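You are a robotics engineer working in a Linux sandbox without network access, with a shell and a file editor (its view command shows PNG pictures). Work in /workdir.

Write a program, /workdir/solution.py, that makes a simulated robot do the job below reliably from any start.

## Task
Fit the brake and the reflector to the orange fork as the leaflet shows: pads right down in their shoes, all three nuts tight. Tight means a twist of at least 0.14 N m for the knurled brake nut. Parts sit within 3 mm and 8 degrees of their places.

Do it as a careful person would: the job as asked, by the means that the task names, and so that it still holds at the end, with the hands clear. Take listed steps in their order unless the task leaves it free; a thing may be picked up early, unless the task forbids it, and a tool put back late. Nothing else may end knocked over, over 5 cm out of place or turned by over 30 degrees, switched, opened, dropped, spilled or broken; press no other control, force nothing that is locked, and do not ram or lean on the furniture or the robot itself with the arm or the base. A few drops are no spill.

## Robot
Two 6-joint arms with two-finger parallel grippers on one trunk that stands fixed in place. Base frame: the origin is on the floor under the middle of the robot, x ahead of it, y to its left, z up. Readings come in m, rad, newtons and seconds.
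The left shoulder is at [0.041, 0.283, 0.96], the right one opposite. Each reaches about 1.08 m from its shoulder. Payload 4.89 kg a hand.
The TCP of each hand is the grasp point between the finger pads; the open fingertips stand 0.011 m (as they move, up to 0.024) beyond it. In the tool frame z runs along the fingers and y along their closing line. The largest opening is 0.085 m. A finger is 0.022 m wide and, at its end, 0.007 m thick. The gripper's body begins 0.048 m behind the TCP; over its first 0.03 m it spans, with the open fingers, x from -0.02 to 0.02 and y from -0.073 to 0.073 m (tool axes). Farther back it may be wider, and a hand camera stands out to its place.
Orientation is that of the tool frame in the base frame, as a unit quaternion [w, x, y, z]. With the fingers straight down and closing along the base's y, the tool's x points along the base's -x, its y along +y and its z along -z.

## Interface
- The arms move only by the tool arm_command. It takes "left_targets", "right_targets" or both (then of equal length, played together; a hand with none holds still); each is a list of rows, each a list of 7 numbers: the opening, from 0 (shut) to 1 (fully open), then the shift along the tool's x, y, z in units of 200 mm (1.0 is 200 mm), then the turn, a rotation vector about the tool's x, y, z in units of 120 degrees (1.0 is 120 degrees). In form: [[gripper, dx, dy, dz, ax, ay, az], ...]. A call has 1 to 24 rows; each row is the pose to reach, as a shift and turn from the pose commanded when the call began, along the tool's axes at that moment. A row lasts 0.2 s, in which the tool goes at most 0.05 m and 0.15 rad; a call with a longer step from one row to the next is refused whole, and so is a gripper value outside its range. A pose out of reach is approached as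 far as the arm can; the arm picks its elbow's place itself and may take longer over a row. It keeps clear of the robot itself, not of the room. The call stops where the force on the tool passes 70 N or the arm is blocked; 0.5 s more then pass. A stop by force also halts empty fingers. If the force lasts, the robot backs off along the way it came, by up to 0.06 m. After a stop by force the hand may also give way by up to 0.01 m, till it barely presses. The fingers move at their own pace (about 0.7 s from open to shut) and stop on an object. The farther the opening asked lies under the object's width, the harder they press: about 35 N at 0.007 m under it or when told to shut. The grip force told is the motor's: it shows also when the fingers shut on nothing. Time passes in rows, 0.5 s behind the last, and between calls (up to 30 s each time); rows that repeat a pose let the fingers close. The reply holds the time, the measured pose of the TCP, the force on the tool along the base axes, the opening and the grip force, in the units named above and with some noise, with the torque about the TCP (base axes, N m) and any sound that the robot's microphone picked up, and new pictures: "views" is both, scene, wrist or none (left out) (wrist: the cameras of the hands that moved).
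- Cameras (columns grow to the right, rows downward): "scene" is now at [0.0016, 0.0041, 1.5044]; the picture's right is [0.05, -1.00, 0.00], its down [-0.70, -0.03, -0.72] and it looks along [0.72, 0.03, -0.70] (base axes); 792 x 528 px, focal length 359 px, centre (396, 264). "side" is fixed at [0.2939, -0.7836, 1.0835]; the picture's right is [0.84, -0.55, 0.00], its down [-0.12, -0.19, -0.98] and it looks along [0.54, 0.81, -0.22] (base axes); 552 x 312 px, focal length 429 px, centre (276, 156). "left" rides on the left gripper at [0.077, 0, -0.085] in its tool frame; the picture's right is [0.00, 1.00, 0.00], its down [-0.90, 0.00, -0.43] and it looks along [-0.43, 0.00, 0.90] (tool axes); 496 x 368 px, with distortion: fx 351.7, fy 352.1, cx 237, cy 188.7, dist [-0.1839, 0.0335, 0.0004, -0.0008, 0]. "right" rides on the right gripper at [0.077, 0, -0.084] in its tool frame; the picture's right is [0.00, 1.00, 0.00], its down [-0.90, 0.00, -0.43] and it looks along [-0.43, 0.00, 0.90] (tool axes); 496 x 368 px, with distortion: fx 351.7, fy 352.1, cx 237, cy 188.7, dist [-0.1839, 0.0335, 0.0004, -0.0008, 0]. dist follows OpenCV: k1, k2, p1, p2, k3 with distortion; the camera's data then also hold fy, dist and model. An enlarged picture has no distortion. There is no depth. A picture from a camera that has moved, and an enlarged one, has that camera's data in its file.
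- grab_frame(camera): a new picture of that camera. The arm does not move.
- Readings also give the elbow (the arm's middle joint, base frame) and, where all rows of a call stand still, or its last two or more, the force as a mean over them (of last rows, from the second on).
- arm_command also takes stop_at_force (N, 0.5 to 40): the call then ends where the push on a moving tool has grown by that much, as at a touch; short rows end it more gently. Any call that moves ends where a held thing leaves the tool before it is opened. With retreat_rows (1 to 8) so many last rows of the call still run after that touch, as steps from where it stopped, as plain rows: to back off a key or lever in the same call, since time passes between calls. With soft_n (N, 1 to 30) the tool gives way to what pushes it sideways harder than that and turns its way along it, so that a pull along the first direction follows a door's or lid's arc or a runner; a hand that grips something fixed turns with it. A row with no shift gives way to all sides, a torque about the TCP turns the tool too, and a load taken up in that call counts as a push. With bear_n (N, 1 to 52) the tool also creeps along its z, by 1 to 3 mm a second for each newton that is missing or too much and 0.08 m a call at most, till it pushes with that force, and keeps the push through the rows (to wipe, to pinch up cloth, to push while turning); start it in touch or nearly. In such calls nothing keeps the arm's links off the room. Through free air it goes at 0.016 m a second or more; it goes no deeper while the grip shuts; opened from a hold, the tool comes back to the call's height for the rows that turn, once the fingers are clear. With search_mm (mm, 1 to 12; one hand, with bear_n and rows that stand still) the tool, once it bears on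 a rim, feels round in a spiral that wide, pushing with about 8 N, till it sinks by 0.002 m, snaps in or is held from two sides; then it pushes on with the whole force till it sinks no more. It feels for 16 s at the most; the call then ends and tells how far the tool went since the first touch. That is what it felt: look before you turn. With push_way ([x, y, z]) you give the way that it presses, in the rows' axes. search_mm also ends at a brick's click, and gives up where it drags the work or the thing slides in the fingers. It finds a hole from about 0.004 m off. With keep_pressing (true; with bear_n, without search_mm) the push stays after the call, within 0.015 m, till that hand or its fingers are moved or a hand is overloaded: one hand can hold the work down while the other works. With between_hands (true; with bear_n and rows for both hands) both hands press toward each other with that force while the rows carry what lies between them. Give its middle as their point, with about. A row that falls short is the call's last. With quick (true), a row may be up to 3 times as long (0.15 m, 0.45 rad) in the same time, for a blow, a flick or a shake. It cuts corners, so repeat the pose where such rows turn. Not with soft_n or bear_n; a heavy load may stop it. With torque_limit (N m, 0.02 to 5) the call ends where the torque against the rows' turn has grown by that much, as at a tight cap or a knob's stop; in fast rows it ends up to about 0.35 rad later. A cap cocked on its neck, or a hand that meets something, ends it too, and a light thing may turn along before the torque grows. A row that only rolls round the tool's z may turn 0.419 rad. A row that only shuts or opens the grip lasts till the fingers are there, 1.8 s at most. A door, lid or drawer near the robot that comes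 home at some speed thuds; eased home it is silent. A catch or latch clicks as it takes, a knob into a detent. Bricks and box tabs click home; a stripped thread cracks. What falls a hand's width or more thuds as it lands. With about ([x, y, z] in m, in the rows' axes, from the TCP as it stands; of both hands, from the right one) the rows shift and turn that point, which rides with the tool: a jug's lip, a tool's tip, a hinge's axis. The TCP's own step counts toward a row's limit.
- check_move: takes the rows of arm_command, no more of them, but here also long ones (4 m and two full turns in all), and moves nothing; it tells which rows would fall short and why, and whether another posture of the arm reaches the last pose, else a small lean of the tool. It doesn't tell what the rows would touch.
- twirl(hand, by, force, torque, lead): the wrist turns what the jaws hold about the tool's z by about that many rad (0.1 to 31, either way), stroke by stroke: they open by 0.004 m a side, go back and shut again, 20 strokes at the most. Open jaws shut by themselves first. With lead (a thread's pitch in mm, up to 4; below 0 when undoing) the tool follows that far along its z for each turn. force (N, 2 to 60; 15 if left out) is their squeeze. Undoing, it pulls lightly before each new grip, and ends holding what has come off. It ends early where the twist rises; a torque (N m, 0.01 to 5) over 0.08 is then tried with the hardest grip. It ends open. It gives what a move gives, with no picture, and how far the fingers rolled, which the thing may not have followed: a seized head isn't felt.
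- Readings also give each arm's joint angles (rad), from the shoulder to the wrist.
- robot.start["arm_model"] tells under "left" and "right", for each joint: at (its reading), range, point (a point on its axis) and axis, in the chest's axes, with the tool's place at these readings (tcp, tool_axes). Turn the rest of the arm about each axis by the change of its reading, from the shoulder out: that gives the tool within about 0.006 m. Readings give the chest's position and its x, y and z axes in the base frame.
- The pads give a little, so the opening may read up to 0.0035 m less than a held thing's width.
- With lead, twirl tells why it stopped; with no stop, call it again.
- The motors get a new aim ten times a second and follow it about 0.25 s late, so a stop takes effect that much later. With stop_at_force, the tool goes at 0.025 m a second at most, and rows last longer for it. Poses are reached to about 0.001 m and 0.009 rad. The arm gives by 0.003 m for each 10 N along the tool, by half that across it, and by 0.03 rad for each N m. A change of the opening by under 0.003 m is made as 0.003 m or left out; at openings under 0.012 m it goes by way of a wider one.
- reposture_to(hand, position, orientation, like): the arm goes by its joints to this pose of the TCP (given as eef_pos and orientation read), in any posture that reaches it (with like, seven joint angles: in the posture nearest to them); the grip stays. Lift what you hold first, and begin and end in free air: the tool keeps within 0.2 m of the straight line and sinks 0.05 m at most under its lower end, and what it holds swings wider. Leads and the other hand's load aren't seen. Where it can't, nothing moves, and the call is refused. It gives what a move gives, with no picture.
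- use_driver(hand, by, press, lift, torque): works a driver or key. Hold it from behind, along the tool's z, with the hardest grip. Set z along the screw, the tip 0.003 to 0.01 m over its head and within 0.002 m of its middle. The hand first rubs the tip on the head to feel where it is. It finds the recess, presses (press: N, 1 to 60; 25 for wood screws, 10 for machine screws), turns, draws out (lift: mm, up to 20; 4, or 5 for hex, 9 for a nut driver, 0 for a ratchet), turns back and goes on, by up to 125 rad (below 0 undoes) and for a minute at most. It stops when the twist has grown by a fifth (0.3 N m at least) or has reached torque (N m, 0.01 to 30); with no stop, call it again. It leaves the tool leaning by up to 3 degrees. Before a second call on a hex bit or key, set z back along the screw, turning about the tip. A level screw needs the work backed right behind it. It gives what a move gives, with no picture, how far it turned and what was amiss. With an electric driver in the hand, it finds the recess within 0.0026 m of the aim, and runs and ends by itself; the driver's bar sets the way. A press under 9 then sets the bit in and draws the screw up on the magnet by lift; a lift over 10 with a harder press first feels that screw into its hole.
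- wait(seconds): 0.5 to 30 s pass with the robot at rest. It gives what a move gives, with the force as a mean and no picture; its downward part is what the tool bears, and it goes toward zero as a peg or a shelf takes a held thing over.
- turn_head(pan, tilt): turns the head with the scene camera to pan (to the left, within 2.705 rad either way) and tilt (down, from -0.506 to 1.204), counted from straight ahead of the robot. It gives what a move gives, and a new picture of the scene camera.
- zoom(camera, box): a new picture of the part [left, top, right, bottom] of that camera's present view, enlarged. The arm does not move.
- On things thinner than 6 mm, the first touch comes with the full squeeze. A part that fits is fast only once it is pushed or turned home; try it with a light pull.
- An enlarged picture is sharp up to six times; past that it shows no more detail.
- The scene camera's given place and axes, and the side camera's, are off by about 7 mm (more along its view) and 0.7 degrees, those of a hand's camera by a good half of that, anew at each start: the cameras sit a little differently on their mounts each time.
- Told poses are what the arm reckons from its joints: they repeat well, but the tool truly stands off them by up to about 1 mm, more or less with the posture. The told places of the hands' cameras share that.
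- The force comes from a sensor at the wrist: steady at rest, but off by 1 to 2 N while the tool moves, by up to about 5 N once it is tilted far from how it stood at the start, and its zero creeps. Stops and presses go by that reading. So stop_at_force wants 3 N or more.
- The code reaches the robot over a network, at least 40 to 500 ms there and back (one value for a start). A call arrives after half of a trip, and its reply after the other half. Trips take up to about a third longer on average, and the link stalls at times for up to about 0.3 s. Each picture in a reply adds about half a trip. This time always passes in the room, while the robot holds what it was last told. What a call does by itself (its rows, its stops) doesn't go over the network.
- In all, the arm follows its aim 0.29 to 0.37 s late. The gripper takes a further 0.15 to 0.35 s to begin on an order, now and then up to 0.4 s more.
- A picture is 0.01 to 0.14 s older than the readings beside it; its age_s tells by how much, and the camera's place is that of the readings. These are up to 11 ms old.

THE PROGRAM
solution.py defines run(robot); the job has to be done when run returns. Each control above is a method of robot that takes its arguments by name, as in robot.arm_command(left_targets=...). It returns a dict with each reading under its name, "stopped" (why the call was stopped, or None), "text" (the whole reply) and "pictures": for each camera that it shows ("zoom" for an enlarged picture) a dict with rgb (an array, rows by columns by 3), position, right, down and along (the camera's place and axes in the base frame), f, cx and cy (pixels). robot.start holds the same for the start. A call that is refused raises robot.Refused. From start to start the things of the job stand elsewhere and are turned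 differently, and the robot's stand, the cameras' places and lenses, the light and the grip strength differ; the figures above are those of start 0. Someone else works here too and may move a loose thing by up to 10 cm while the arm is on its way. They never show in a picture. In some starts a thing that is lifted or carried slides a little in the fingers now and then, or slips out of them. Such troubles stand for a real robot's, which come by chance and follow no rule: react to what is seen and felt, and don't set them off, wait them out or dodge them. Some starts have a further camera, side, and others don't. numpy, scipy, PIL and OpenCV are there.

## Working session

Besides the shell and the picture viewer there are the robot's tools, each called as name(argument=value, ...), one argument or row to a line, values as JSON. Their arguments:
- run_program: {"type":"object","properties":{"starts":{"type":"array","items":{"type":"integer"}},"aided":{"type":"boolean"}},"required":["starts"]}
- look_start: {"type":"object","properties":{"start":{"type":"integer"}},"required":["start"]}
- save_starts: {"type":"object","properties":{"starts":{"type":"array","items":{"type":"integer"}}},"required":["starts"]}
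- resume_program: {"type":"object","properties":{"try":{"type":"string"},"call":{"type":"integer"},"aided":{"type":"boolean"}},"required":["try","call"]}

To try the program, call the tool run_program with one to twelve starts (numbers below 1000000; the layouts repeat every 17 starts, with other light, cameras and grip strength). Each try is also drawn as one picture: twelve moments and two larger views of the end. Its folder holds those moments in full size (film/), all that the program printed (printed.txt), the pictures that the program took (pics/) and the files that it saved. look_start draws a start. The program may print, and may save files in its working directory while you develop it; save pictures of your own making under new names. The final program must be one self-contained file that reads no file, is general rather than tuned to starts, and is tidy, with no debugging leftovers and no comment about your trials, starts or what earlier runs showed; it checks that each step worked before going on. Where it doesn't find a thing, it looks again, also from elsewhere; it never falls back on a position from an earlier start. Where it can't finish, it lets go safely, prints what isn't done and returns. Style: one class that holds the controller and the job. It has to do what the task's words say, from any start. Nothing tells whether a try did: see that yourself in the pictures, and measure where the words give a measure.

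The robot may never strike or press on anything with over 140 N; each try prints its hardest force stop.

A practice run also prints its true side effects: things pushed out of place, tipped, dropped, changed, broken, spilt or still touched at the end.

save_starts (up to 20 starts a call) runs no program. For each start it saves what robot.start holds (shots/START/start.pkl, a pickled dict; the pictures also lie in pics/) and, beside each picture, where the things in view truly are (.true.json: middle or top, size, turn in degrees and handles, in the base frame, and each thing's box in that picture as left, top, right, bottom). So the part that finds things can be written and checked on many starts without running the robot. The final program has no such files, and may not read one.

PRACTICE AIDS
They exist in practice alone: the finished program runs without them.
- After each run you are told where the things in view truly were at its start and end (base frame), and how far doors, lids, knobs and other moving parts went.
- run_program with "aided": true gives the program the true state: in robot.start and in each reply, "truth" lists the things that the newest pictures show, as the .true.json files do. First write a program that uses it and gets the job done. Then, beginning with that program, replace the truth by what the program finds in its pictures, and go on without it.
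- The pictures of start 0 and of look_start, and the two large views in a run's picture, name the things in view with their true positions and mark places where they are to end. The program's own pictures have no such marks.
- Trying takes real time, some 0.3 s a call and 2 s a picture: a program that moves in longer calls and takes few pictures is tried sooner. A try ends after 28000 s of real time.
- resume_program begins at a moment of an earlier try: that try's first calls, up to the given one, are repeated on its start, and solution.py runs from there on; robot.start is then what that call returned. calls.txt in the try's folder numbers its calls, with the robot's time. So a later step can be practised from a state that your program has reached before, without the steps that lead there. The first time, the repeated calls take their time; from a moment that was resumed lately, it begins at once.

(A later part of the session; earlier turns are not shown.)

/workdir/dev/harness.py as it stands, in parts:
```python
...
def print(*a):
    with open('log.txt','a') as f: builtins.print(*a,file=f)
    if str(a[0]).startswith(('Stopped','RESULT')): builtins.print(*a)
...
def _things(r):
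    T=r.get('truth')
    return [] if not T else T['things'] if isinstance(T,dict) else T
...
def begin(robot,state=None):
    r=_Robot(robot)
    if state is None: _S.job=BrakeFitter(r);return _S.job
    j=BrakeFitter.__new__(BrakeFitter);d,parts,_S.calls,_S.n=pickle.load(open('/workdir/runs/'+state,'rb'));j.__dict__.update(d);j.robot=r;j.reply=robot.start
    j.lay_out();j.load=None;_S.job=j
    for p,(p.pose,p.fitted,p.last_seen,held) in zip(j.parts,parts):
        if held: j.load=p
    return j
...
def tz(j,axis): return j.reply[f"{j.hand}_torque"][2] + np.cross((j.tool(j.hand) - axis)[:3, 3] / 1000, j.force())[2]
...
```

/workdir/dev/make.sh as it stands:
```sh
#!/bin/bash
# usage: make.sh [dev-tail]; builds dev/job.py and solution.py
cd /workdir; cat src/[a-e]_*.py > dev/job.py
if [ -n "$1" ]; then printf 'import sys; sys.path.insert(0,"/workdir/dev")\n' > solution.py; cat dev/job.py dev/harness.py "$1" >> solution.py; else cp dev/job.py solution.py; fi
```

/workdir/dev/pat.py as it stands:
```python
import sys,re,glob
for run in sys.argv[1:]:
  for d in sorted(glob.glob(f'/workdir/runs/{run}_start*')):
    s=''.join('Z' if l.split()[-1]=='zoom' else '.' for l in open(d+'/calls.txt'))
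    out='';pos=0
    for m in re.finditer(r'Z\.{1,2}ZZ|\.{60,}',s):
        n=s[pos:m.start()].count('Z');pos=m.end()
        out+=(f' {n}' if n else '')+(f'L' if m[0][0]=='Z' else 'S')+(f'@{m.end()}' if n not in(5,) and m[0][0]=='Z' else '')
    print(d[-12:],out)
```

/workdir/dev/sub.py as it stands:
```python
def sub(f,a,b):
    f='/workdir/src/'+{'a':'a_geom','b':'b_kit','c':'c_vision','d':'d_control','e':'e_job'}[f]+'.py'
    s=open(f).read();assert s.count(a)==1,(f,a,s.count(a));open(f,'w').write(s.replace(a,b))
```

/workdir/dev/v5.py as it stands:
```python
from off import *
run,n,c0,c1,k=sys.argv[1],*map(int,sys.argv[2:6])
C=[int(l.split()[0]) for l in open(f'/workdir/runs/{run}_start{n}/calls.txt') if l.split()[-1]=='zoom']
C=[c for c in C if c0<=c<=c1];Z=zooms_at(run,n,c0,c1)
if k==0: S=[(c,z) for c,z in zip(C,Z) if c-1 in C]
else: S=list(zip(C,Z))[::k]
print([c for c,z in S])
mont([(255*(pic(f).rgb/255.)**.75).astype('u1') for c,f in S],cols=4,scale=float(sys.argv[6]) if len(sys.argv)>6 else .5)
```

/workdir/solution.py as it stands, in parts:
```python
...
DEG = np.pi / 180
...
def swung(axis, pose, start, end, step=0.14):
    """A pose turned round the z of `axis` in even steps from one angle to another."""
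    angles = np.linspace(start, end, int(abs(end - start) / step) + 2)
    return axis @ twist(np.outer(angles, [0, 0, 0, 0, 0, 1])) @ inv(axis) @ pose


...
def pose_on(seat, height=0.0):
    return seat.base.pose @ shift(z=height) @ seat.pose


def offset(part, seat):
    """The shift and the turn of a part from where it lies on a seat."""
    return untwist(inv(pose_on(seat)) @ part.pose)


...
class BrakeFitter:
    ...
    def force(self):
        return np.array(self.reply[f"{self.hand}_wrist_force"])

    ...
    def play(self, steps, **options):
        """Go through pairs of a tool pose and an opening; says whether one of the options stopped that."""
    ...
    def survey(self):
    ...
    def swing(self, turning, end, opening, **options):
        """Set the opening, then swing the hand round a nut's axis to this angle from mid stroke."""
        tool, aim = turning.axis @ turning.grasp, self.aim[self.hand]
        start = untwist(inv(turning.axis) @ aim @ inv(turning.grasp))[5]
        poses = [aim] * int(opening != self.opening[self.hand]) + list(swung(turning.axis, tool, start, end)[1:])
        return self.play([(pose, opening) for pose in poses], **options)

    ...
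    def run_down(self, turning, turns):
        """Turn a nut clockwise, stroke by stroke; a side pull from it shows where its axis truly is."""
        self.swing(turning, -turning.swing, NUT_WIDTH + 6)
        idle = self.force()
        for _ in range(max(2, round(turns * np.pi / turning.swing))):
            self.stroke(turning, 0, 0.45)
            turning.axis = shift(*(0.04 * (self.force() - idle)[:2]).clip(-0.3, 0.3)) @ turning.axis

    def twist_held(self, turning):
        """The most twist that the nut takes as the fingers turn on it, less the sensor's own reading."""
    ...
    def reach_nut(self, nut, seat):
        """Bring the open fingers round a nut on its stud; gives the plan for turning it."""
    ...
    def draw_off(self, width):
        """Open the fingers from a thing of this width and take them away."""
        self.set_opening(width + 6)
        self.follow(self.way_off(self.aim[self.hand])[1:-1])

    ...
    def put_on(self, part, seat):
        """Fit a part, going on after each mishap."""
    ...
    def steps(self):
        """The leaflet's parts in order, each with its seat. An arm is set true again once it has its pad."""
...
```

View /tmp/m549.png

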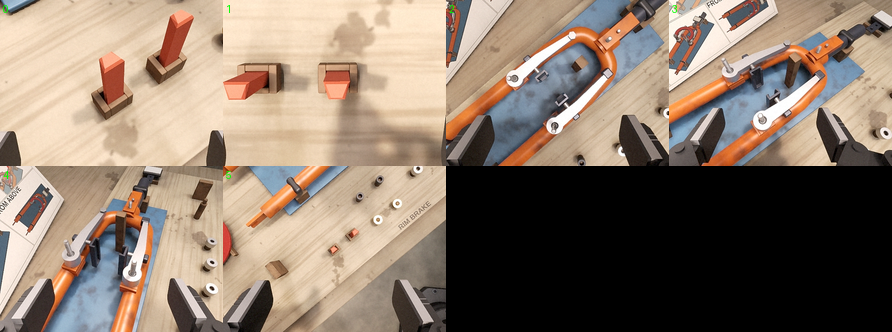

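View /tmp/m547.png

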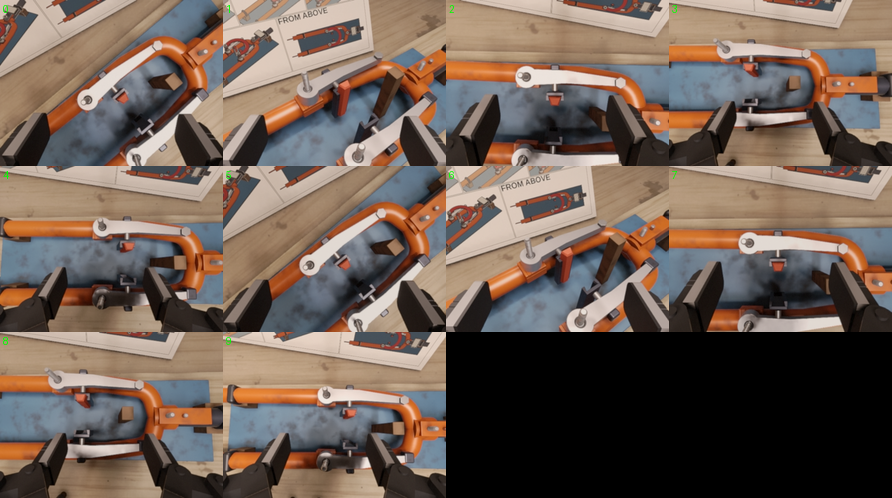

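```bash
cd /workdir/dev; python3 -c "
from sub import sub
sub('e','for z in (3, 5.5) for site','for z in (3, 5) for site')"; cd ..; dev/make.sh; cp solution.py solution_044.py; diff solution.py solution_043.py; python3 -m py_compile solution.py && echo ok
```

```text
965c965
<                                  [(site @ shift(z=z), 18.5, z / 20) for z in (3, 5) for site in arch],
---
>                                  [(site @ shift(z=z), 18.5, z / 20) for z in (3, 5.5) for site in arch],
ok
```

run_program(
  starts=[556,557,558,559,560,561,565,572,589,606,623,640],
)

```text
start 556: the program ran to its end; ended at 2371 s after 1199 calls; force stops 0; side effects: none; picture: runs/044_start556/film.png
truly, at the start (base frame, m): cradle brake arm middle [0.785, 0.35, 0.764], turned 91.0 degrees; clamp brake arm middle [0.803, -0.301, 0.772], turned -128.0 degrees; brake pad middle [0.76, 0.18, 0.769], turned -90.0 degrees; boss washer middle [0.75, 0.08, 0.752], turned -90.0 degrees; booster sleeve middle [0.805, 0.08, 0.757], turned -90.0 degrees; brake pad middle [0.76, 0.135, 0.769], turned -90.0 degrees; boss washer middle [0.75, 0.032, 0.752], turned -90.0 degrees; booster sleeve middle [0.805, 0.032, 0.757], turned -90.0 degrees; brake booster middle [0.935, 0.359, 0.753], turned -90.0 degrees; white reflector middle [0.935, -0.343, 0.754], turned -90.0 degrees; knurled brake nut middle [0.775, -0.035, 0.756], turned -90.0 degrees; knurled brake nut middle [0.775, -0.085, 0.756], turned -90.0 degrees; knurled brake nut middle [0.775, -0.135, 0.756], turned -90.0 degrees; brake board middle [0.86, 0.015, 0.759], turned -90.0 degrees; fork jig middle [0.935, 0.012, 0.793], turned -90.0 degrees
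truly, at the end (base frame, m): cradle brake arm middle [0.897, -0.034, 0.796], turned -90.0 degrees; clamp brake arm middle [0.974, -0.031, 0.797], turned -89.0 degrees; brake pad middle [0.953, -0.016, 0.803], turned 91.0 degrees; boss washer middle [0.977, 0.014, 0.822], turned 7.0 degrees; booster sleeve middle [0.977, 0.014, 0.829], turned -14.0 degrees; brake pad middle [0.917, -0.017, 0.803], turned -92.0 degrees; boss washer middle [0.893, 0.014, 0.822], turned 70.0 degrees; booster sleeve middle [0.893, 0.014, 0.829], turned -110.0 degrees; brake booster middle [0.935, -0.027, 0.838], turned -90.0 degrees; white reflector middle [0.935, -0.148, 0.812], turned -92.0 degrees; knurled brake nut middle [0.977, 0.014, 0.845], turned -61.0 degrees; knurled brake nut middle [0.893, 0.014, 0.845], turned -134.0 degrees; knurled brake nut middle [0.935, -0.12, 0.815], turned -117.0 degrees

start 557: the program ran to its end; ended at 1915 s after 900 calls; force stops 0; side effects: none; picture: runs/044_start557/film.png
truly, at the start (base frame, m): cradle brake arm middle [0.725, 0.383, 0.743], turned 39.0 degrees; clamp brake arm middle [0.677, -0.261, 0.745], turned 145.0 degrees; brake pad middle [0.71, 0.23, 0.769], turned -90.0 degrees; boss washer middle [0.7, 0.13, 0.752], turned -90.0 degrees; booster sleeve middle [0.755, 0.13, 0.757], turned -90.0 degrees; brake pad middle [0.71, 0.185, 0.769], turned -90.0 degrees; boss washer middle [0.7, 0.082, 0.752], turned -90.0 degrees; booster sleeve middle [0.755, 0.082, 0.757], turned -90.0 degrees; brake booster middle [0.885, 0.409, 0.753], turned -90.0 degrees; white reflector middle [0.885, -0.293, 0.754], turned -90.0 degrees; knurled brake nut middle [0.725, 0.015, 0.756], turned -90.0 degrees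; knurled brake nut middle [0.725, -0.035, 0.756], turned -90.0 degrees; knurled brake nut middle [0.725, -0.085, 0.756], turned -90.0 degrees; fork jig middle [0.885, 0.062, 0.793], turned -90.0 degrees; brake board middle [0.81, 0.065, 0.759], turned -90.0 degrees
truly, at the end (base frame, m): cradle brake arm middle [0.846, 0.016, 0.796], turned -91.0 degrees; clamp brake arm middle [0.923, 0.019, 0.797], turned -90.0 degrees; brake pad middle [0.902, 0.034, 0.803], turned 91.0 degrees; boss washer middle [0.926, 0.064, 0.822], turned 14.0 degrees; booster sleeve middle [0.926, 0.064, 0.829], turned -160.0 degrees; brake pad middle [0.866, 0.034, 0.803], turned -91.0 degrees; boss washer middle [0.843, 0.064, 0.822], turned 30.0 degrees; booster sleeve middle [0.843, 0.064, 0.829], turned -120.0 degrees; brake booster middle [0.884, 0.024, 0.837], turned -90.0 degrees; white reflector middle [0.884, -0.097, 0.812], turned -91.0 degrees; knurled brake nut middle [0.927, 0.064, 0.845], turned 107.0 degrees; knurled brake nut middle [0.843, 0.064, 0.845], turned -156.0 degrees; knurled brake nut middle [0.884, -0.07, 0.815], turned -112.0 degrees

start 558: the program ran to its end; ended at 1869 s after 819 calls; force stops 0; side effects: none; picture: runs/044_start558/film.png
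truly, at the start (base frame, m): cradle brake arm middle [0.74, 0.346, 0.769], turned 45.0 degrees; clamp brake arm middle [0.716, -0.28, 0.757], turned 12.0 degrees; brake pad middle [0.71, 0.23, 0.769], turned -90.0 degrees; boss washer middle [0.7, 0.13, 0.752], turned -90.0 degrees; booster sleeve middle [0.755, 0.13, 0.757], turned -90.0 degrees; brake pad middle [0.71, 0.185, 0.769], turned -90.0 degrees; boss washer middle [0.7, 0.082, 0.752], turned -90.0 degrees; booster sleeve middle [0.755, 0.082, 0.757], turned -90.0 degrees; brake booster middle [0.885, 0.409, 0.753], turned -90.0 degrees; white reflector middle [0.885, -0.293, 0.754], turned -90.0 degrees; knurled brake nut middle [0.725, 0.015, 0.756], turned -90.0 degrees; knurled brake nut middle [0.725, -0.035, 0.756], turned -90.0 degrees; knurled brake nut middle [0.725, -0.085, 0.756], turned -90.0 degrees
truly, at the end (base frame, m): cradle brake arm middle [0.847, 0.016, 0.796], turned -90.0 degrees; clamp brake arm middle [0.924, 0.019, 0.797], turned -88.0 degrees; brake pad middle [0.905, 0.034, 0.803], turned 92.0 degrees; boss washer middle [0.927, 0.064, 0.822], turned 171.0 degrees; booster sleeve middle [0.927, 0.064, 0.829], turned 5.0 degrees; brake pad middle [0.867, 0.034, 0.803], turned -91.0 degrees; boss washer middle [0.843, 0.064, 0.822], turned 136.0 degrees; booster sleeve middle [0.843, 0.064, 0.829], turned -37.0 degrees; brake booster middle [0.884, 0.024, 0.837], turned -90.0 degrees; white reflector middle [0.884, -0.097, 0.812], turned -92.0 degrees; knurled brake nut middle [0.927, 0.064, 0.845], turned -23.0 degrees; knurled brake nut middle [0.843, 0.065, 0.845], turned -73.0 degrees; knurled brake nut middle [0.885, -0.07, 0.815], turned -23.0 degrees

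start 559: the program ran to its end; ended at 2158 s after 958 calls; force stops 0; side effects: none; picture: runs/044_start559/film.png
truly, at the start (base frame, m): cradle brake arm middle [0.734, 0.479, 0.743], turned 132.0 degrees; clamp brake arm middle [0.713, -0.181, 0.74], turned 81.0 degrees; brake pad middle [0.76, 0.28, 0.769], turned -90.0 degrees; boss washer middle [0.75, 0.18, 0.752], turned -90.0 degrees; booster sleeve middle [0.805, 0.18, 0.757], turned -90.0 degrees; brake pad middle [0.76, 0.235, 0.769], turned -90.0 degrees; boss washer middle [0.75, 0.132, 0.752], turned -90.0 degrees; booster sleeve middle [0.805, 0.132, 0.757], turned -90.0 degrees; brake booster middle [0.935, 0.459, 0.753], turned -90.0 degrees; white reflector middle [0.935, -0.243, 0.754], turned -90.0 degrees; knurled brake nut middle [0.775, 0.065, 0.756], turned -90.0 degrees; knurled brake nut middle [0.775, 0.015, 0.756], turned -90.0 degrees; knurled brake nut middle [0.775, -0.035, 0.756], turned -90.0 degrees
truly, at the end (base frame, m): cradle brake arm middle [0.901, 0.066, 0.796], turned -90.0 degrees; clamp brake arm middle [0.979, 0.07, 0.797], turned -88.0 degrees; brake pad middle [0.959, 0.085, 0.803], turned 92.0 degrees; boss washer middle [0.981, 0.115, 0.822], turned 24.0 degrees; booster sleeve middle [0.981, 0.115, 0.829], turned -89.0 degrees; brake pad middle [0.922, 0.085, 0.803], turned -90.0 degrees; boss washer middle [0.897, 0.114, 0.822], turned 60.0 degrees; booster sleeve middle [0.897, 0.114, 0.829], turned -128.0 degrees; brake booster middle [0.939, 0.074, 0.837], turned -89.0 degrees; white reflector middle [0.941, -0.046, 0.812], turned -90.0 degrees; knurled brake nut middle [0.981, 0.116, 0.845], turned 150.0 degrees; knurled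 brake nut middle [0.897, 0.114, 0.845], turned -116.0 degrees; knurled brake nut middle [0.941, -0.019, 0.815], turned 50.0 degrees

start 560: the program ran to its end; ended at 2201 s after 903 calls; force stops 0; side effects: none; picture: runs/044_start560/film.png
truly, at the start (base frame, m): cradle brake arm middle [0.755, 0.436, 0.743], turned 68.0 degrees; clamp brake arm middle [0.791, -0.239, 0.742], turned 124.0 degrees; brake pad middle [0.76, 0.33, 0.769], turned -90.0 degrees; boss washer middle [0.75, 0.23, 0.752], turned -90.0 degrees; booster sleeve middle [0.805, 0.23, 0.757], turned -90.0 degrees; brake pad middle [0.76, 0.285, 0.769], turned -90.0 degrees; boss washer middle [0.75, 0.182, 0.752], turned -90.0 degrees; booster sleeve middle [0.805, 0.182, 0.757], turned -90.0 degrees; brake booster middle [0.935, 0.509, 0.753], turned -90.0 degrees; white reflector middle [0.935, -0.193, 0.754], turned -90.0 degrees; knurled brake nut middle [0.775, 0.115, 0.756], turned -90.0 degrees; knurled brake nut middle [0.775, 0.065, 0.756], turned -90.0 degrees; knurled brake nut middle [0.775, 0.015, 0.756], turned -90.0 degrees
truly, at the end (base frame, m): cradle brake arm middle [0.896, 0.116, 0.796], turned -91.0 degrees; clamp brake arm middle [0.974, 0.119, 0.797], turned -89.0 degrees; brake pad middle [0.954, 0.134, 0.803], turned 92.0 degrees; boss washer middle [0.977, 0.164, 0.822], turned 46.0 degrees; booster sleeve middle [0.977, 0.164, 0.829], turned -74.0 degrees; brake pad middle [0.916, 0.134, 0.803], turned -91.0 degrees; boss washer middle [0.893, 0.164, 0.822], turned 59.0 degrees; booster sleeve middle [0.893, 0.164, 0.829], turned -31.0 degrees; brake booster middle [0.935, 0.124, 0.838], turned -90.0 degrees; white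 reflector middle [0.935, 0.003, 0.812], turned -91.0 degrees; knurled brake nut middle [0.977, 0.164, 0.845], turned 155.0 degrees; knurled brake nut middle [0.893, 0.164, 0.845], turned -114.0 degrees; knurled brake nut middle [0.935, 0.03, 0.815], turned 46.0 degrees

start 561: the program ran to its end; ended at 2683 s after 1365 calls; force stops 0; side effects: none; picture: runs/044_start561/film.png
truly, at the start (base frame, m): cradle brake arm middle [0.73, 0.344, 0.743], turned 16.0 degrees; clamp brake arm middle [0.689, -0.215, 0.745], turned -92.0 degrees; brake pad middle [0.71, 0.13, 0.769], turned -90.0 degrees; boss washer middle [0.7, 0.03, 0.752], turned -90.0 degrees; booster sleeve middle [0.755, 0.03, 0.757], turned -90.0 degrees; brake pad middle [0.71, 0.085, 0.769], turned -90.0 degrees; boss washer middle [0.7, -0.018, 0.752], turned -90.0 degrees; booster sleeve middle [0.755, -0.018, 0.757], turned -90.0 degrees; brake booster middle [0.885, 0.309, 0.753], turned -90.0 degrees; white reflector middle [0.885, -0.393, 0.754], turned -90.0 degrees; knurled brake nut middle [0.725, -0.085, 0.756], turned -90.0 degrees; knurled brake nut middle [0.725, -0.135, 0.756], turned -90.0 degrees; knurled brake nut middle [0.725, -0.185, 0.756], turned -83.0 degrees; brake board middle [0.81, -0.035, 0.759], turned -90.0 degrees
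truly, at the end (base frame, m): cradle brake arm middle [0.846, -0.084, 0.796], turned -91.0 degrees; clamp brake arm middle [0.924, -0.081, 0.797], turned -89.0 degrees; brake pad middle [0.904, -0.066, 0.803], turned 91.0 degrees; boss washer middle [0.926, -0.036, 0.822], turned 44.0 degrees; booster sleeve middle [0.926, -0.036, 0.829], turned 163.0 degrees; brake pad middle [0.865, -0.066, 0.803], turned -91.0 degrees; boss washer middle [0.842, -0.036, 0.822], turned 74.0 degrees; booster sleeve middle [0.843, -0.036, 0.829], turned -69.0 degrees; brake booster middle [0.884, -0.076, 0.838], turned -90.0 degrees; white reflector middle [0.884, -0.197, 0.812], turned -91.0 degrees; knurled brake nut middle [0.927, -0.036, 0.845], turned -102.0 degrees; knurled brake nut middle [0.843, -0.035, 0.845], turned -111.0 degrees; knurled brake nut middle [0.884, -0.17, 0.815], turned -110.0 degrees
A nut may not be tight: the fingers slipped on it at 0.124 N m.

start 565: the program ran to its end; ended at 2336 s after 1279 calls; force stops 0; side effects: none; picture: runs/044_start565/film.png
truly, at the start (base frame, m): cradle brake arm middle [0.727, 0.475, 0.741], turned -132.0 degrees; clamp brake arm middle [0.805, -0.233, 0.745], turned 22.0 degrees; brake pad middle [0.76, 0.28, 0.769], turned -90.0 degrees; boss washer middle [0.75, 0.18, 0.752], turned -90.0 degrees; booster sleeve middle [0.805, 0.18, 0.757], turned -90.0 degrees; brake pad middle [0.76, 0.235, 0.769], turned -90.0 degrees; boss washer middle [0.75, 0.132, 0.752], turned -90.0 degrees; booster sleeve middle [0.805, 0.132, 0.757], turned -90.0 degrees; brake booster middle [0.935, 0.459, 0.753], turned -90.0 degrees; white reflector middle [0.935, -0.243, 0.754], turned -90.0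 degrees; knurled brake nut middle [0.775, 0.065, 0.756], turned -90.0 degrees; knurled brake nut middle [0.775, 0.015, 0.756], turned -90.0 degrees; knurled brake nut middle [0.775, -0.035, 0.756], turned -90.0 degrees
truly, at the end (base frame, m): cradle brake arm middle [0.897, 0.066, 0.796], turned -90.0 degrees; clamp brake arm middle [0.974, 0.069, 0.797], turned -89.0 degrees; brake pad middle [0.954, 0.084, 0.803], turned 91.0 degrees; boss washer middle [0.977, 0.114, 0.822], turned 17.0 degrees; booster sleeve middle [0.977, 0.114, 0.829], turned 178.0 degrees; brake pad middle [0.916, 0.084, 0.803], turned -91.0 degrees; booster sleeve middle [0.893, 0.114, 0.829], turned -130.0 degrees; brake booster middle [0.935, 0.073, 0.838], turned -90.0 degrees; white reflector middle [0.935, -0.047, 0.812], turned -91.0 degrees; knurled brake nut middle [0.977, 0.114, 0.845], turned 129.0 degrees; knurled brake nut middle [0.893, 0.114, 0.845], turned -150.0 degrees; knurled brake nut middle [0.935, -0.02, 0.815], turned 58.0 degrees

start 572: the program ran to its end; ended at 2256 s after 906 calls; force stops 0; side effects: none; picture: runs/044_start572/film.png
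truly, at the start (base frame, m): cradle brake arm middle [0.826, 0.404, 0.743], turned 179.0 degrees; clamp brake arm middle [0.745, -0.298, 0.741], turned -128.0 degrees; brake pad middle [0.81, 0.18, 0.769], turned -90.0 degrees; boss washer middle [0.8, 0.08, 0.752], turned -90.0 degrees; booster sleeve middle [0.855, 0.08, 0.757], turned -90.0 degrees; brake pad middle [0.81, 0.135, 0.769], turned -90.0 degrees; boss washer middle [0.8, 0.032, 0.752], turned -90.0 degrees; booster sleeve middle [0.855, 0.032, 0.757], turned -90.0 degrees; brake booster middle [0.985, 0.359, 0.753], turned -90.0 degrees; white reflector middle [0.985, -0.343, 0.754], turned -90.0 degrees; knurled brake nut middle [0.825, -0.035, 0.756], turned -90.0 degrees; knurled brake nut middle [0.825, -0.085, 0.756], turned -90.0 degrees; knurled brake nut middle [0.825, -0.135, 0.756], turned -90.0 degrees
truly, at the end (base frame, m): cradle brake arm middle [0.95, -0.035, 0.796], turned -89.0 degrees; clamp brake arm middle [1.026, -0.032, 0.797], turned -89.0 degrees; brake pad middle [1.006, -0.017, 0.803], turned 91.0 degrees; boss washer middle [1.029, 0.014, 0.822], turned -6.0 degrees; brake pad middle [0.969, -0.017, 0.803], turned -89.0 degrees; boss washer middle [0.945, 0.013, 0.822], turned 31.0 degrees; booster sleeve middle [0.945, 0.013, 0.829], turned 1.0 degrees; brake booster middle [0.987, -0.027, 0.838], turned -90.0 degrees; white reflector middle [0.988, -0.148, 0.812], turned -90.0 degrees; knurled brake nut middle [1.029, 0.014, 0.845], turned -26.0 degrees; knurled brake nut middle [0.945, 0.013, 0.845], turned -33.0 degrees; knurled brake nut middle [0.988, -0.121, 0.815], turned 64.0 degrees

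start 589: the program ran to its end; ended at 1880 s after 901 calls; force stops 0; side effects: none; picture: runs/044_start589/film.png
truly, at the start (base frame, m): cradle brake arm middle [0.826, 0.404, 0.743], turned 179.0 degrees; clamp brake arm middle [0.745, -0.298, 0.741], turned -128.0 degrees; brake pad middle [0.81, 0.18, 0.769], turned -90.0 degrees; boss washer middle [0.8, 0.08, 0.752], turned -90.0 degrees; booster sleeve middle [0.855, 0.08, 0.757], turned -90.0 degrees; brake pad middle [0.81, 0.135, 0.769], turned -90.0 degrees; boss washer middle [0.8, 0.032, 0.752], turned -90.0 degrees; booster sleeve middle [0.855, 0.032, 0.757], turned -90.0 degrees; brake booster middle [0.985, 0.359, 0.753], turned -90.0 degrees; white reflector middle [0.985, -0.343, 0.754], turned -90.0 degrees; knurled brake nut middle [0.825, -0.035, 0.756], turned -90.0 degrees; knurled brake nut middle [0.825, -0.085, 0.756], turned -90.0 degrees; knurled brake nut middle [0.825, -0.135, 0.756], turned -90.0 degrees
truly, at the end (base frame, m): cradle brake arm middle [0.949, -0.035, 0.796], turned -91.0 degrees; clamp brake arm middle [1.028, -0.031, 0.797], turned -87.0 degrees; brake pad middle [1.008, -0.017, 0.803], turned 95.0 degrees; boss washer middle [1.03, 0.014, 0.822], turned -5.0 degrees; booster sleeve middle [1.029, 0.014, 0.829], turned -20.0 degrees; brake pad middle [0.969, -0.017, 0.803], turned -90.0 degrees; boss washer middle [0.945, 0.013, 0.822], turned 9.0 degrees; booster sleeve middle [0.945, 0.013, 0.829], turned 9.0 degrees; brake booster middle [0.988, -0.027, 0.837], turned -89.0 degrees; white reflector middle [0.989, -0.147, 0.812], turned -91.0 degrees; knurled brake nut middle [1.03, 0.014, 0.845], turned -112.0 degrees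; knurled brake nut middle [0.946, 0.013, 0.845], turned -114.0 degrees; knurled brake nut middle [0.989, -0.12, 0.815], turned 10.0 degrees

start 606: the program ran to its end; ended at 2478 s after 1100 calls; force stops 0; side effects: none; picture: runs/044_start606/film.png
truly, at the start (base frame, m): cradle brake arm middle [0.826, 0.404, 0.743], turned 179.0 degrees; clamp brake arm middle [0.745, -0.298, 0.741], turned -128.0 degrees; brake pad middle [0.81, 0.18, 0.769], turned -90.0 degrees; boss washer middle [0.8, 0.08, 0.752], turned -90.0 degrees; booster sleeve middle [0.855, 0.08, 0.757], turned -90.0 degrees; brake pad middle [0.81, 0.135, 0.769], turned -90.0 degrees; boss washer middle [0.8, 0.032, 0.752], turned -90.0 degrees; booster sleeve middle [0.855, 0.032, 0.757], turned -90.0 degrees; brake booster middle [0.985, 0.359, 0.753], turned -90.0 degrees; white reflector middle [0.985, -0.343, 0.754], turned -90.0 degrees; knurled brake nut middle [0.825, -0.035, 0.756], turned -90.0 degrees; knurled brake nut middle [0.825, -0.085, 0.756], turned -90.0 degrees; knurled brake nut middle [0.825, -0.135, 0.756], turned -90.0 degrees
truly, at the end (base frame, m): cradle brake arm middle [0.95, -0.036, 0.796], turned -89.0 degrees; clamp brake arm middle [1.027, -0.032, 0.797], turned -88.0 degrees; brake pad middle [1.007, -0.018, 0.803], turned 93.0 degrees; booster sleeve middle [1.029, 0.013, 0.829], turned -22.0 degrees; brake pad middle [0.97, -0.018, 0.803], turned -90.0 degrees; boss washer middle [0.945, 0.012, 0.822], turned 31.0 degrees; booster sleeve middle [0.945, 0.012, 0.829], turned 11.0 degrees; brake booster middle [0.988, -0.028, 0.838], turned -89.0 degrees; white reflector middle [0.989, -0.149, 0.812], turned -89.0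 degrees; knurled brake nut middle [1.03, 0.013, 0.845], turned -35.0 degrees; knurled brake nut middle [0.946, 0.012, 0.845], turned -31.0 degrees; knurled brake nut middle [0.989, -0.122, 0.815], turned 67.0 degrees

start 623: the program ran to its end; ended at 2751 s after 1117 calls; force stops 0; side effects: none; picture: runs/044_start623/film.png
truly, at the start (base frame, m): cradle brake arm middle [0.826, 0.404, 0.743], turned 179.0 degrees; clamp brake arm middle [0.745, -0.298, 0.741], turned -128.0 degrees; brake pad middle [0.81, 0.18, 0.769], turned -90.0 degrees; boss washer middle [0.8, 0.08, 0.752], turned -90.0 degrees; booster sleeve middle [0.855, 0.08, 0.757], turned -90.0 degrees; brake pad middle [0.81, 0.135, 0.769], turned -90.0 degrees; boss washer middle [0.8, 0.032, 0.752], turned -90.0 degrees; booster sleeve middle [0.855, 0.032, 0.757], turned -90.0 degrees; brake booster middle [0.985, 0.359, 0.753], turned -90.0 degrees; white reflector middle [0.985, -0.343, 0.754], turned -90.0 degrees; knurled brake nut middle [0.825, -0.035, 0.756], turned -90.0 degrees; knurled brake nut middle [0.825, -0.085, 0.756], turned -90.0 degrees; knurled brake nut middle [0.825, -0.135, 0.756], turned -90.0 degrees
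truly, at the end (base frame, m): cradle brake arm middle [0.95, -0.036, 0.796], turned -90.0 degrees; clamp brake arm middle [1.027, -0.031, 0.797], turned -88.0 degrees; brake pad middle [1.007, -0.016, 0.803], turned 91.0 degrees; boss washer middle [1.03, 0.014, 0.822], turned -8.0 degrees; booster sleeve middle [1.03, 0.014, 0.829], turned -20.0 degrees; brake pad middle [0.97, -0.017, 0.803], turned -90.0 degrees; boss washer middle [0.946, 0.013, 0.822], turned 30.0 degrees; booster sleeve middle [0.946, 0.013, 0.829], turned 16.0 degrees; brake booster middle [0.988, -0.027, 0.838], turned -89.0 degrees; white reflector middle [0.99, -0.148, 0.812], turned -90.0 degrees; knurled brake nut middle [1.03, 0.014, 0.845], turned -54.0 degrees; knurled brake nut middle [0.946, 0.013, 0.845], turned -65.0 degrees; knurled brake nut middle [0.99, -0.121, 0.815], turned 59.0 degrees

start 640: the program ran to its end; ended at 2229 s after 979 calls; force stops 0; side effects: none; picture: runs/044_start640/film.png
truly, at the start (base frame, m): cradle brake arm middle [0.826, 0.404, 0.743], turned 179.0 degrees; clamp brake arm middle [0.745, -0.298, 0.741], turned -128.0 degrees; brake pad middle [0.81, 0.18, 0.769], turned -90.0 degrees; boss washer middle [0.8, 0.08, 0.752], turned -90.0 degrees; booster sleeve middle [0.855, 0.08, 0.757], turned -90.0 degrees; brake pad middle [0.81, 0.135, 0.769], turned -90.0 degrees; boss washer middle [0.8, 0.032, 0.752], turned -90.0 degrees; booster sleeve middle [0.855, 0.032, 0.757], turned -90.0 degrees; brake booster middle [0.985, 0.359, 0.753], turned -90.0 degrees; white reflector middle [0.985, -0.343, 0.754], turned -90.0 degrees; knurled brake nut middle [0.825, -0.035, 0.756], turned -90.0 degrees; knurled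 brake nut middle [0.825, -0.085, 0.756], turned -90.0 degrees; knurled brake nut middle [0.825, -0.135, 0.756], turned -90.0 degrees
truly, at the end (base frame, m): cradle brake arm middle [0.948, -0.035, 0.796], turned -91.0 degrees; clamp brake arm middle [1.027, -0.031, 0.798], turned -88.0 degrees; brake pad middle [1.007, -0.017, 0.803], turned 92.0 degrees; boss washer middle [1.029, 0.014, 0.822], turned -6.0 degrees; booster sleeve middle [1.029, 0.014, 0.829], turned -21.0 degrees; brake pad middle [0.969, -0.017, 0.803], turned -92.0 degrees; boss washer middle [0.945, 0.013, 0.822], turned 16.0 degrees; booster sleeve middle [0.945, 0.013, 0.829], turned 9.0 degrees; brake booster middle [0.987, -0.027, 0.838], turned -89.0 degrees; white reflector middle [0.989, -0.148, 0.812], turned -90.0 degrees; knurled brake nut middle [1.029, 0.014, 0.845], turned -68.0 degrees; knurled brake nut middle [0.945, 0.013, 0.845], turned -85.0 degrees; knurled brake nut middle [0.989, -0.12, 0.815], turned 28.0 degrees
```

```bash
cd /workdir; cd dev; python3 pat.py 044
```

```text
044_start556  25L@66 5L 5L 5L 5L 5L 5L 5L 5L 5L 5S 6L@655 5S 6L@944 5L 5S
044_start557  25L@68 5L 5L 10L@196 10L@256 5L 5L 5L 5L 5L 5L 5S 6L@592 5S 6L@747 5L 5S
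044_start558  25L@68 5L 5L 5L 5L 5L 5L 5L 5L 5L 5S 6L@512 5S 6L@656 5L 5S
044_start559  25L@68 5L 5L 5L 5L 10L@278 5L 5L 5L 18L@447 5L 5S 6L@641 5S 6L@787 5L 5S
044_start560  25L@72 5L 5L 5L 5LL@230L@251 5L 5L 5L 5L 5L 5L 5S 6L@594 5S 6L@731 5L 5S
044_start561  25L@69 5L 18L@171 5L 3L@222 5L 5L 5L 5L 5L 5L 5L 5L 5S 6L@766 5S 6L@1066 5L 5S
044_start565  25L@68 5L 5L 5L 5L 5L 5L 5L 5L 5L 5S 6L@680 5S 6L@972 5L 5S
044_start572  25L@67 5L 5L 5L 5L 10L@253 5L 5L 5L 5L 5L 5L 5S 6L@602 5S 6L@740 5L 5S
044_start589  25L@67 5L 5L 5L 5L 5L 5L 5L 5L 5L 5L 5L 5S 6L@584 5S 6L@740 5L 5S
044_start606  25L@67 5L 18L@169 5L 5L 5L 5L 5L 5L 5L 5L 5L 5S 6L@781 5S 6L@926 5L 5S
044_start623  25L@67 18L@139 15L@197 5L 5L 5L 3L@313 5L 5L 5L 5L 5L 5L 11L@579 13L@626 5L 5S 6L@804 5S 6L@946 5L 5S
044_start640  25L@67 5L 5L 5L 5L 10L@277 5L 5L 5L 5L 5L 5L 5S 6L@640 5S 6L@805 5L 5S
```

View /workdir/runs/044_start561/film.png

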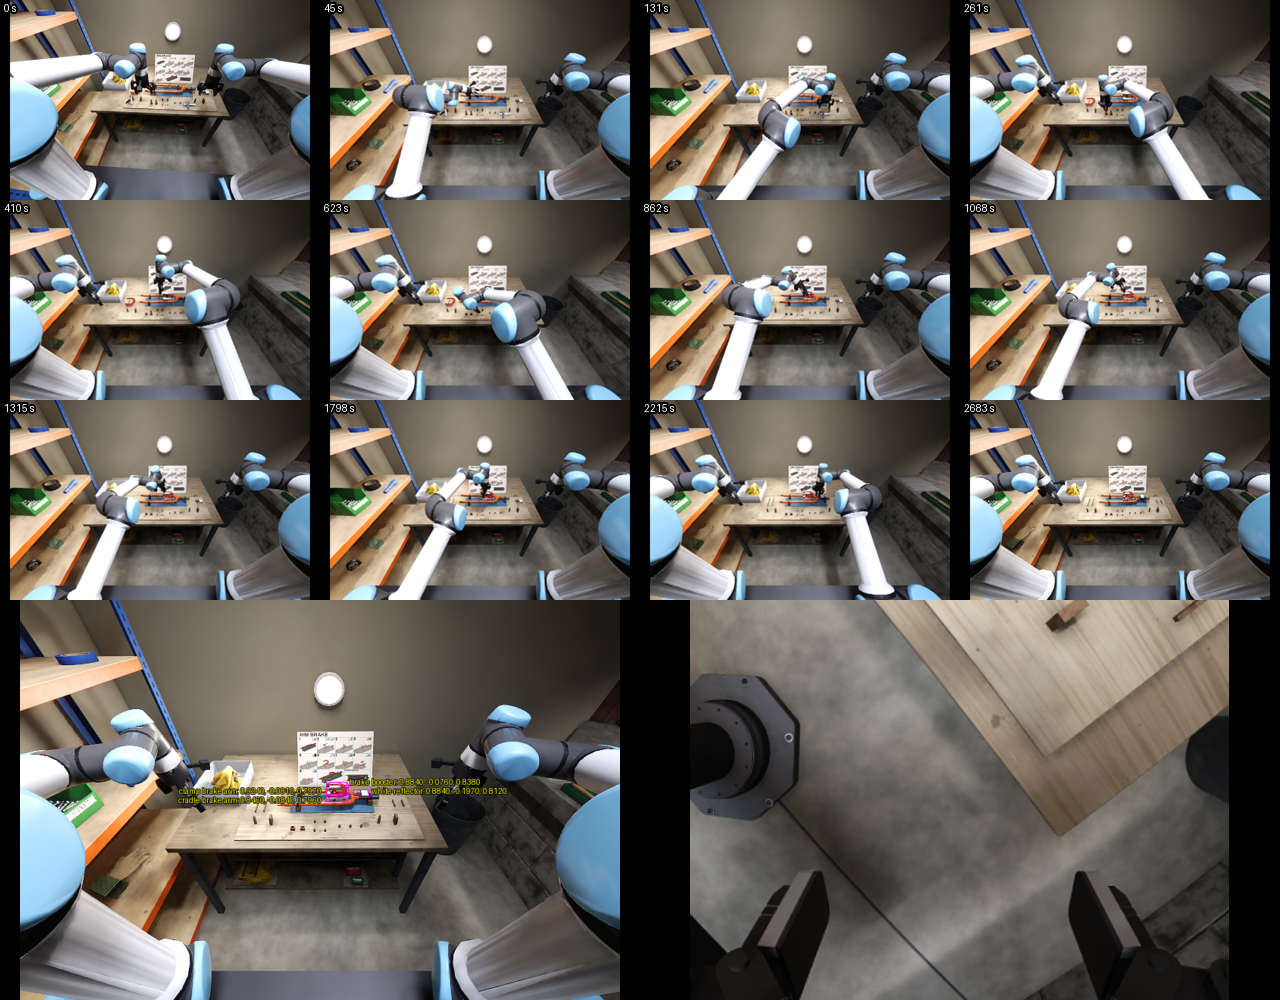

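```bash
cd /workdir; rm -rf src_ctx12; cp -r src src_ctx12; cat > dev/y10.py <<'EOF'
def run(robot):
    j=begin(robot);st=j.steps();j.survey()
    j.put_on(*st[-2]);st[-2][0].pose=pose_on(st[-2][1])
    nut,seat=st[-1];j.screw=lambda *a:True;j.put_on(nut,seat)
    T=j.reach_nut(nut,seat);H=j.hand;P=T.axis[:3,3].copy();h=offset(nut,seat)[2];S=Record(y=None,c=0,r=None)
    def Y():
        for cam in (H,'scene'):
            r=j.robot.grab_frame(camera=cam)
            L=[t for t in _things(r) if 'nut' in t['name'] and norm(1000*np.array(t['centre'][:2])-P[:2])<10]
            S.r=[t['yaw'] for t in _things(r) if 'reflector' in t['name'] or 'jig' in t['name']]
            if L:
                y=int(L[0]['yaw'])
                if S.y is not None: S.c+=(S.y-y+60)%360-60
                S.y=y;return S.c
        return S.c
    print('X h',round(h,1),Y(),S.y,'lean',round(np.degrees(np.arccos(-(T.axis@T.grasp)[2,2].clip(-1,1)))),'swing',round(T.swing/DEG))
    goal=6*360-85
    while Y()<goal-6.2*T.swing/DEG: j.run_down(T,3*T.swing/np.pi)
    while goal-Y()>8:
        a=min(T.swing,(goal-S.c)*DEG/2);j.swing(T,a,24);j.swing(T,-a,0)
    print('X at',S.c,'grip',j.reply[H+'_grasp_force'])
    A=np.arange(36,-37,-3)*DEG;A=A[abs(A)<=T.swing];idle=[]
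    for a in A[::3]: j.swing(T,a,24);idle.append(tz(j,T.axis))
    base=np.polyfit(A[::3],idle,1);still=0
    for _ in range(3):
        j.swing(T,A[0],24);out=[]
        for a in A:
            j.swing(T,a,0);t=round(100*(tz(j,T.axis)-np.polyval(base,a)));c=S.c;still=still+1 if Y()==c else 0;out.append(f'{S.c-2000}:{t}')
            if still>5: break
        print('X slow',' '.join(out))
        if still>5: break
    for turns in (.7,1.2,.8,.4):
        j.run_down(T,turns);print('X round',turns,Y()-2000,S.r)
    print('X held',round(j.twist_held(T),3),Y()-2000)
    for _ in range(4):
        j.run_down(T,1.2);print('X more',Y()-2000,S.r)
    for _ in range(2):
        for _ in range(6):
            j.swing(T,T.swing,24);j.swing(T,T.swing,0)
            j.play([(p,0) for p in swung(T.axis,T.axis@T.grasp,T.swing,-T.swing,.3)[1:]],quick=True)
        print('X quick',Y()-2000,S.r,j.force())
    j.draw_off(18)
EOF
dev/make.sh dev/y10.py; python3 -m py_compile solution.py && echo ok; cd dev; python3 v5.py 044 623 556 630 1 0.42; cp /tmp/m.png /tmp/a.png; python3 v5.py 044 623 66 200 2 0.36; cp /tmp/m.png /tmp/b.png
```

```text
ok
[559, 561, 563, 565, 567, 569, 576, 578, 579, 586, 588, 590, 592, 594, 596, 598, 600, 604, 608, 611, 613, 615, 623, 625, 626]
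[66, 78, 85, 90, 103, 107, 111, 115, 119, 123, 136, 139, 156, 163, 167, 171, 175, 179, 183, 194, 197]
```

run_program(
  starts=[561,524,558,554],
  aided=true,
)

```text
start 561: the program ran to its end; ended at 866 s after 426 calls; force stops 0; side effects: none; picture: runs/045_start561/film.png
truly, at the start (base frame, m): cradle brake arm middle [0.73, 0.344, 0.743], turned 16.0 degrees; clamp brake arm middle [0.689, -0.215, 0.745], turned -92.0 degrees; brake pad middle [0.71, 0.13, 0.769], turned -90.0 degrees; boss washer middle [0.7, 0.03, 0.752], turned -90.0 degrees; booster sleeve middle [0.755, 0.03, 0.757], turned -90.0 degrees; brake pad middle [0.71, 0.085, 0.769], turned -90.0 degrees; boss washer middle [0.7, -0.018, 0.752], turned -90.0 degrees; booster sleeve middle [0.755, -0.018, 0.757], turned -90.0 degrees; brake booster middle [0.885, 0.309, 0.753], turned -90.0 degrees; white reflector middle [0.885, -0.393, 0.754], turned -90.0 degrees; knurled brake nut middle [0.725, -0.085, 0.756], turned -90.0 degrees; knurled brake nut middle [0.725, -0.135, 0.756], turned -90.0 degrees; knurled brake nut middle [0.725, -0.185, 0.756], turned -83.0 degrees; brake board middle [0.81, -0.035, 0.759], turned -90.0 degrees
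truly, at the end (base frame, m): cradle brake arm middle [0.73, 0.344, 0.743], turned 16.0 degrees; clamp brake arm middle [0.689, -0.215, 0.745], turned -92.0 degrees; brake pad middle [0.71, 0.13, 0.769], turned -90.0 degrees; boss washer middle [0.7, 0.03, 0.752], turned -90.0 degrees; booster sleeve middle [0.755, 0.03, 0.757], turned -90.0 degrees; brake pad middle [0.71, 0.085, 0.769], turned -90.0 degrees; boss washer middle [0.7, -0.018, 0.752], turned -90.0 degrees; booster sleeve middle [0.755, -0.018, 0.757], turned -90.0 degrees; brake booster middle [0.885, 0.309, 0.753], turned -90.0 degrees; white reflector middle [0.884, -0.197, 0.812], turned -91.0 degrees; knurled brake nut middle [0.725, -0.085, 0.756], turned -90.0 degrees; knurled brake nut middle [0.725, -0.135, 0.756], turned -90.0 degrees; knurled brake nut middle [0.885, -0.169, 0.815], turned 9.0 degrees; fork jig middle [0.885, -0.038, 0.793], turned -90.0 degrees; brake board middle [0.81, -0.035, 0.759], turned -90.0 degrees; leaflet middle [1.146, -0.081, 0.863], turned -90.0 degrees

start 524: the program ran to its end; ended at 831 s after 427 calls; force stops 0; side effects: none; picture: runs/045_start524/film.png
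truly, at the start (base frame, m): cradle brake arm middle [0.74, 0.346, 0.769], turned 45.0 degrees; clamp brake arm middle [0.716, -0.28, 0.757], turned 12.0 degrees; brake pad middle [0.71, 0.23, 0.769], turned -90.0 degrees; boss washer middle [0.7, 0.13, 0.752], turned -90.0 degrees; booster sleeve middle [0.755, 0.13, 0.757], turned -90.0 degrees; brake pad middle [0.71, 0.185, 0.769], turned -90.0 degrees; boss washer middle [0.7, 0.082, 0.752], turned -90.0 degrees; booster sleeve middle [0.755, 0.082, 0.757], turned -90.0 degrees; brake booster middle [0.885, 0.409, 0.753], turned -90.0 degrees; white reflector middle [0.885, -0.293, 0.754], turned -90.0 degrees; knurled brake nut middle [0.725, 0.015, 0.756], turned -90.0 degrees; knurled brake nut middle [0.725, -0.035, 0.756], turned -90.0 degrees; knurled brake nut middle [0.725, -0.085, 0.756], turned -90.0 degrees; brake board middle [0.81, 0.065, 0.759], turned -90.0 degrees; fork jig middle [0.885, 0.062, 0.793], turned -90.0 degrees
truly, at the end (base frame, m): cradle brake arm middle [0.739, 0.348, 0.769], turned 49.0 degrees; clamp brake arm middle [0.716, -0.28, 0.757], turned 12.0 degrees; brake pad middle [0.71, 0.23, 0.769], turned -90.0 degrees; boss washer middle [0.7, 0.13, 0.752], turned -90.0 degrees; booster sleeve middle [0.755, 0.13, 0.757], turned -90.0 degrees; brake pad middle [0.71, 0.185, 0.769], turned -90.0 degrees; boss washer middle [0.7, 0.082, 0.752], turned -90.0 degrees; booster sleeve middle [0.755, 0.082, 0.757], turned -90.0 degrees; brake booster middle [0.885, 0.409, 0.753], turned -90.0 degrees; white reflector middle [0.884, -0.097, 0.812], turned -91.0 degrees; knurled brake nut middle [0.725, 0.015, 0.756], turned -90.0 degrees; knurled brake nut middle [0.725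, -0.035, 0.756], turned -90.0 degrees; knurled brake nut middle [0.885, -0.069, 0.815], turned -112.0 degrees; fork jig middle [0.885, 0.062, 0.793], turned -90.0 degrees; brake board middle [0.81, 0.065, 0.759], turned -90.0 degrees; leaflet middle [1.109, 0.038, 0.863], turned -94.0 degrees

start 558: the program ran to its end; ended at 976 s after 445 calls; force stops 0; side effects: none; picture: runs/045_start558/film.png
truly, at the start (base frame, m): cradle brake arm middle [0.74, 0.346, 0.769], turned 45.0 degrees; clamp brake arm middle [0.716, -0.28, 0.757], turned 12.0 degrees; brake pad middle [0.71, 0.23, 0.769], turned -90.0 degrees; boss washer middle [0.7, 0.13, 0.752], turned -90.0 degrees; booster sleeve middle [0.755, 0.13, 0.757], turned -90.0 degrees; brake pad middle [0.71, 0.185, 0.769], turned -90.0 degrees; boss washer middle [0.7, 0.082, 0.752], turned -90.0 degrees; booster sleeve middle [0.755, 0.082, 0.757], turned -90.0 degrees; brake booster middle [0.885, 0.409, 0.753], turned -90.0 degrees; white reflector middle [0.885, -0.293, 0.754], turned -90.0 degrees; knurled brake nut middle [0.725, 0.015, 0.756], turned -90.0 degrees; knurled brake nut middle [0.725, -0.035, 0.756], turned -90.0 degrees; knurled brake nut middle [0.725, -0.085, 0.756], turned -90.0 degrees
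truly, at the end (base frame, m): cradle brake arm middle [0.739, 0.348, 0.769], turned 49.0 degrees; clamp brake arm middle [0.716, -0.279, 0.757], turned 12.0 degrees; brake pad middle [0.71, 0.23, 0.769], turned -90.0 degrees; boss washer middle [0.7, 0.13, 0.752], turned -90.0 degrees; booster sleeve middle [0.755, 0.13, 0.757], turned -90.0 degrees; brake pad middle [0.71, 0.185, 0.769], turned -90.0 degrees; boss washer middle [0.7, 0.082, 0.752], turned -90.0 degrees; booster sleeve middle [0.755, 0.082, 0.757], turned -90.0 degrees; brake booster middle [0.886, 0.409, 0.753], turned -90.0 degrees; white reflector middle [0.884, -0.097, 0.812], turned -93.0 degrees; knurled brake nut middle [0.725, 0.015, 0.756], turned -90.0 degrees; knurled brake nut middle [0.725, -0.035, 0.756], turned -90.0 degrees; knurled brake nut middle [0.885, -0.069, 0.815], turned -37.0 degrees; fork jig middle [0.885, 0.062, 0.793], turned -90.0 degrees; brake board middle [0.81, 0.065, 0.759], turned -90.0 degrees; leaflet middle [1.109, 0.038, 0.863], turned -94.0 degrees

start 554: the program ran to its end; ended at 842 s after 411 calls; force stops 0; side effects: none; picture: runs/045_start554/film.png
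truly, at the start (base frame, m): cradle brake arm middle [0.787, 0.385, 0.743], turned 90.0 degrees; clamp brake arm middle [0.699, -0.204, 0.745], turned -104.0 degrees; brake pad middle [0.71, 0.28, 0.769], turned -90.0 degrees; boss washer middle [0.7, 0.18, 0.752], turned -90.0 degrees; booster sleeve middle [0.755, 0.18, 0.757], turned -90.0 degrees; brake pad middle [0.71, 0.235, 0.769], turned -90.0 degrees; boss washer middle [0.7, 0.132, 0.752], turned -90.0 degrees; booster sleeve middle [0.755, 0.132, 0.757], turned -90.0 degrees; brake booster middle [0.885, 0.459, 0.753], turned -90.0 degrees; white reflector middle [0.885, -0.243, 0.754], turned -90.0 degrees; knurled brake nut middle [0.725, 0.065, 0.756], turned -90.0 degrees; knurled brake nut middle [0.725, 0.015, 0.756], turned -90.0 degrees; knurled brake nut middle [0.725, -0.035, 0.756], turned -90.0 degrees; brake board middle [0.81, 0.115, 0.759], turned -90.0 degrees
truly, at the end (base frame, m): cradle brake arm middle [0.788, 0.385, 0.743], turned 90.0 degrees; clamp brake arm middle [0.701, -0.204, 0.745], turned -104.0 degrees; brake pad middle [0.711, 0.28, 0.769], turned -90.0 degrees; boss washer middle [0.701, 0.18, 0.752], turned -90.0 degrees; booster sleeve middle [0.756, 0.18, 0.757], turned -90.0 degrees; brake pad middle [0.711, 0.235, 0.769], turned -90.0 degrees; boss washer middle [0.701, 0.132, 0.752], turned -90.0 degrees; booster sleeve middle [0.756, 0.132, 0.757], turned -90.0 degrees; brake booster middle [0.886, 0.459, 0.753], turned -90.0 degrees; white reflector middle [0.886, -0.047, 0.812], turned -92.0 degrees; knurled brake nut middle [0.726, 0.065, 0.756], turned -90.0 degrees; knurled brake nut middle [0.726, 0.015, 0.756], turned -90.0 degrees; knurled brake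 nut middle [0.887, -0.019, 0.815], turned 175.0 degrees; fork jig middle [0.887, 0.113, 0.793], turned -90.0 degrees; brake board middle [0.811, 0.115, 0.759], turned -90.0 degrees; leaflet middle [1.129, 0.05, 0.863], turned -86.0 degrees
```

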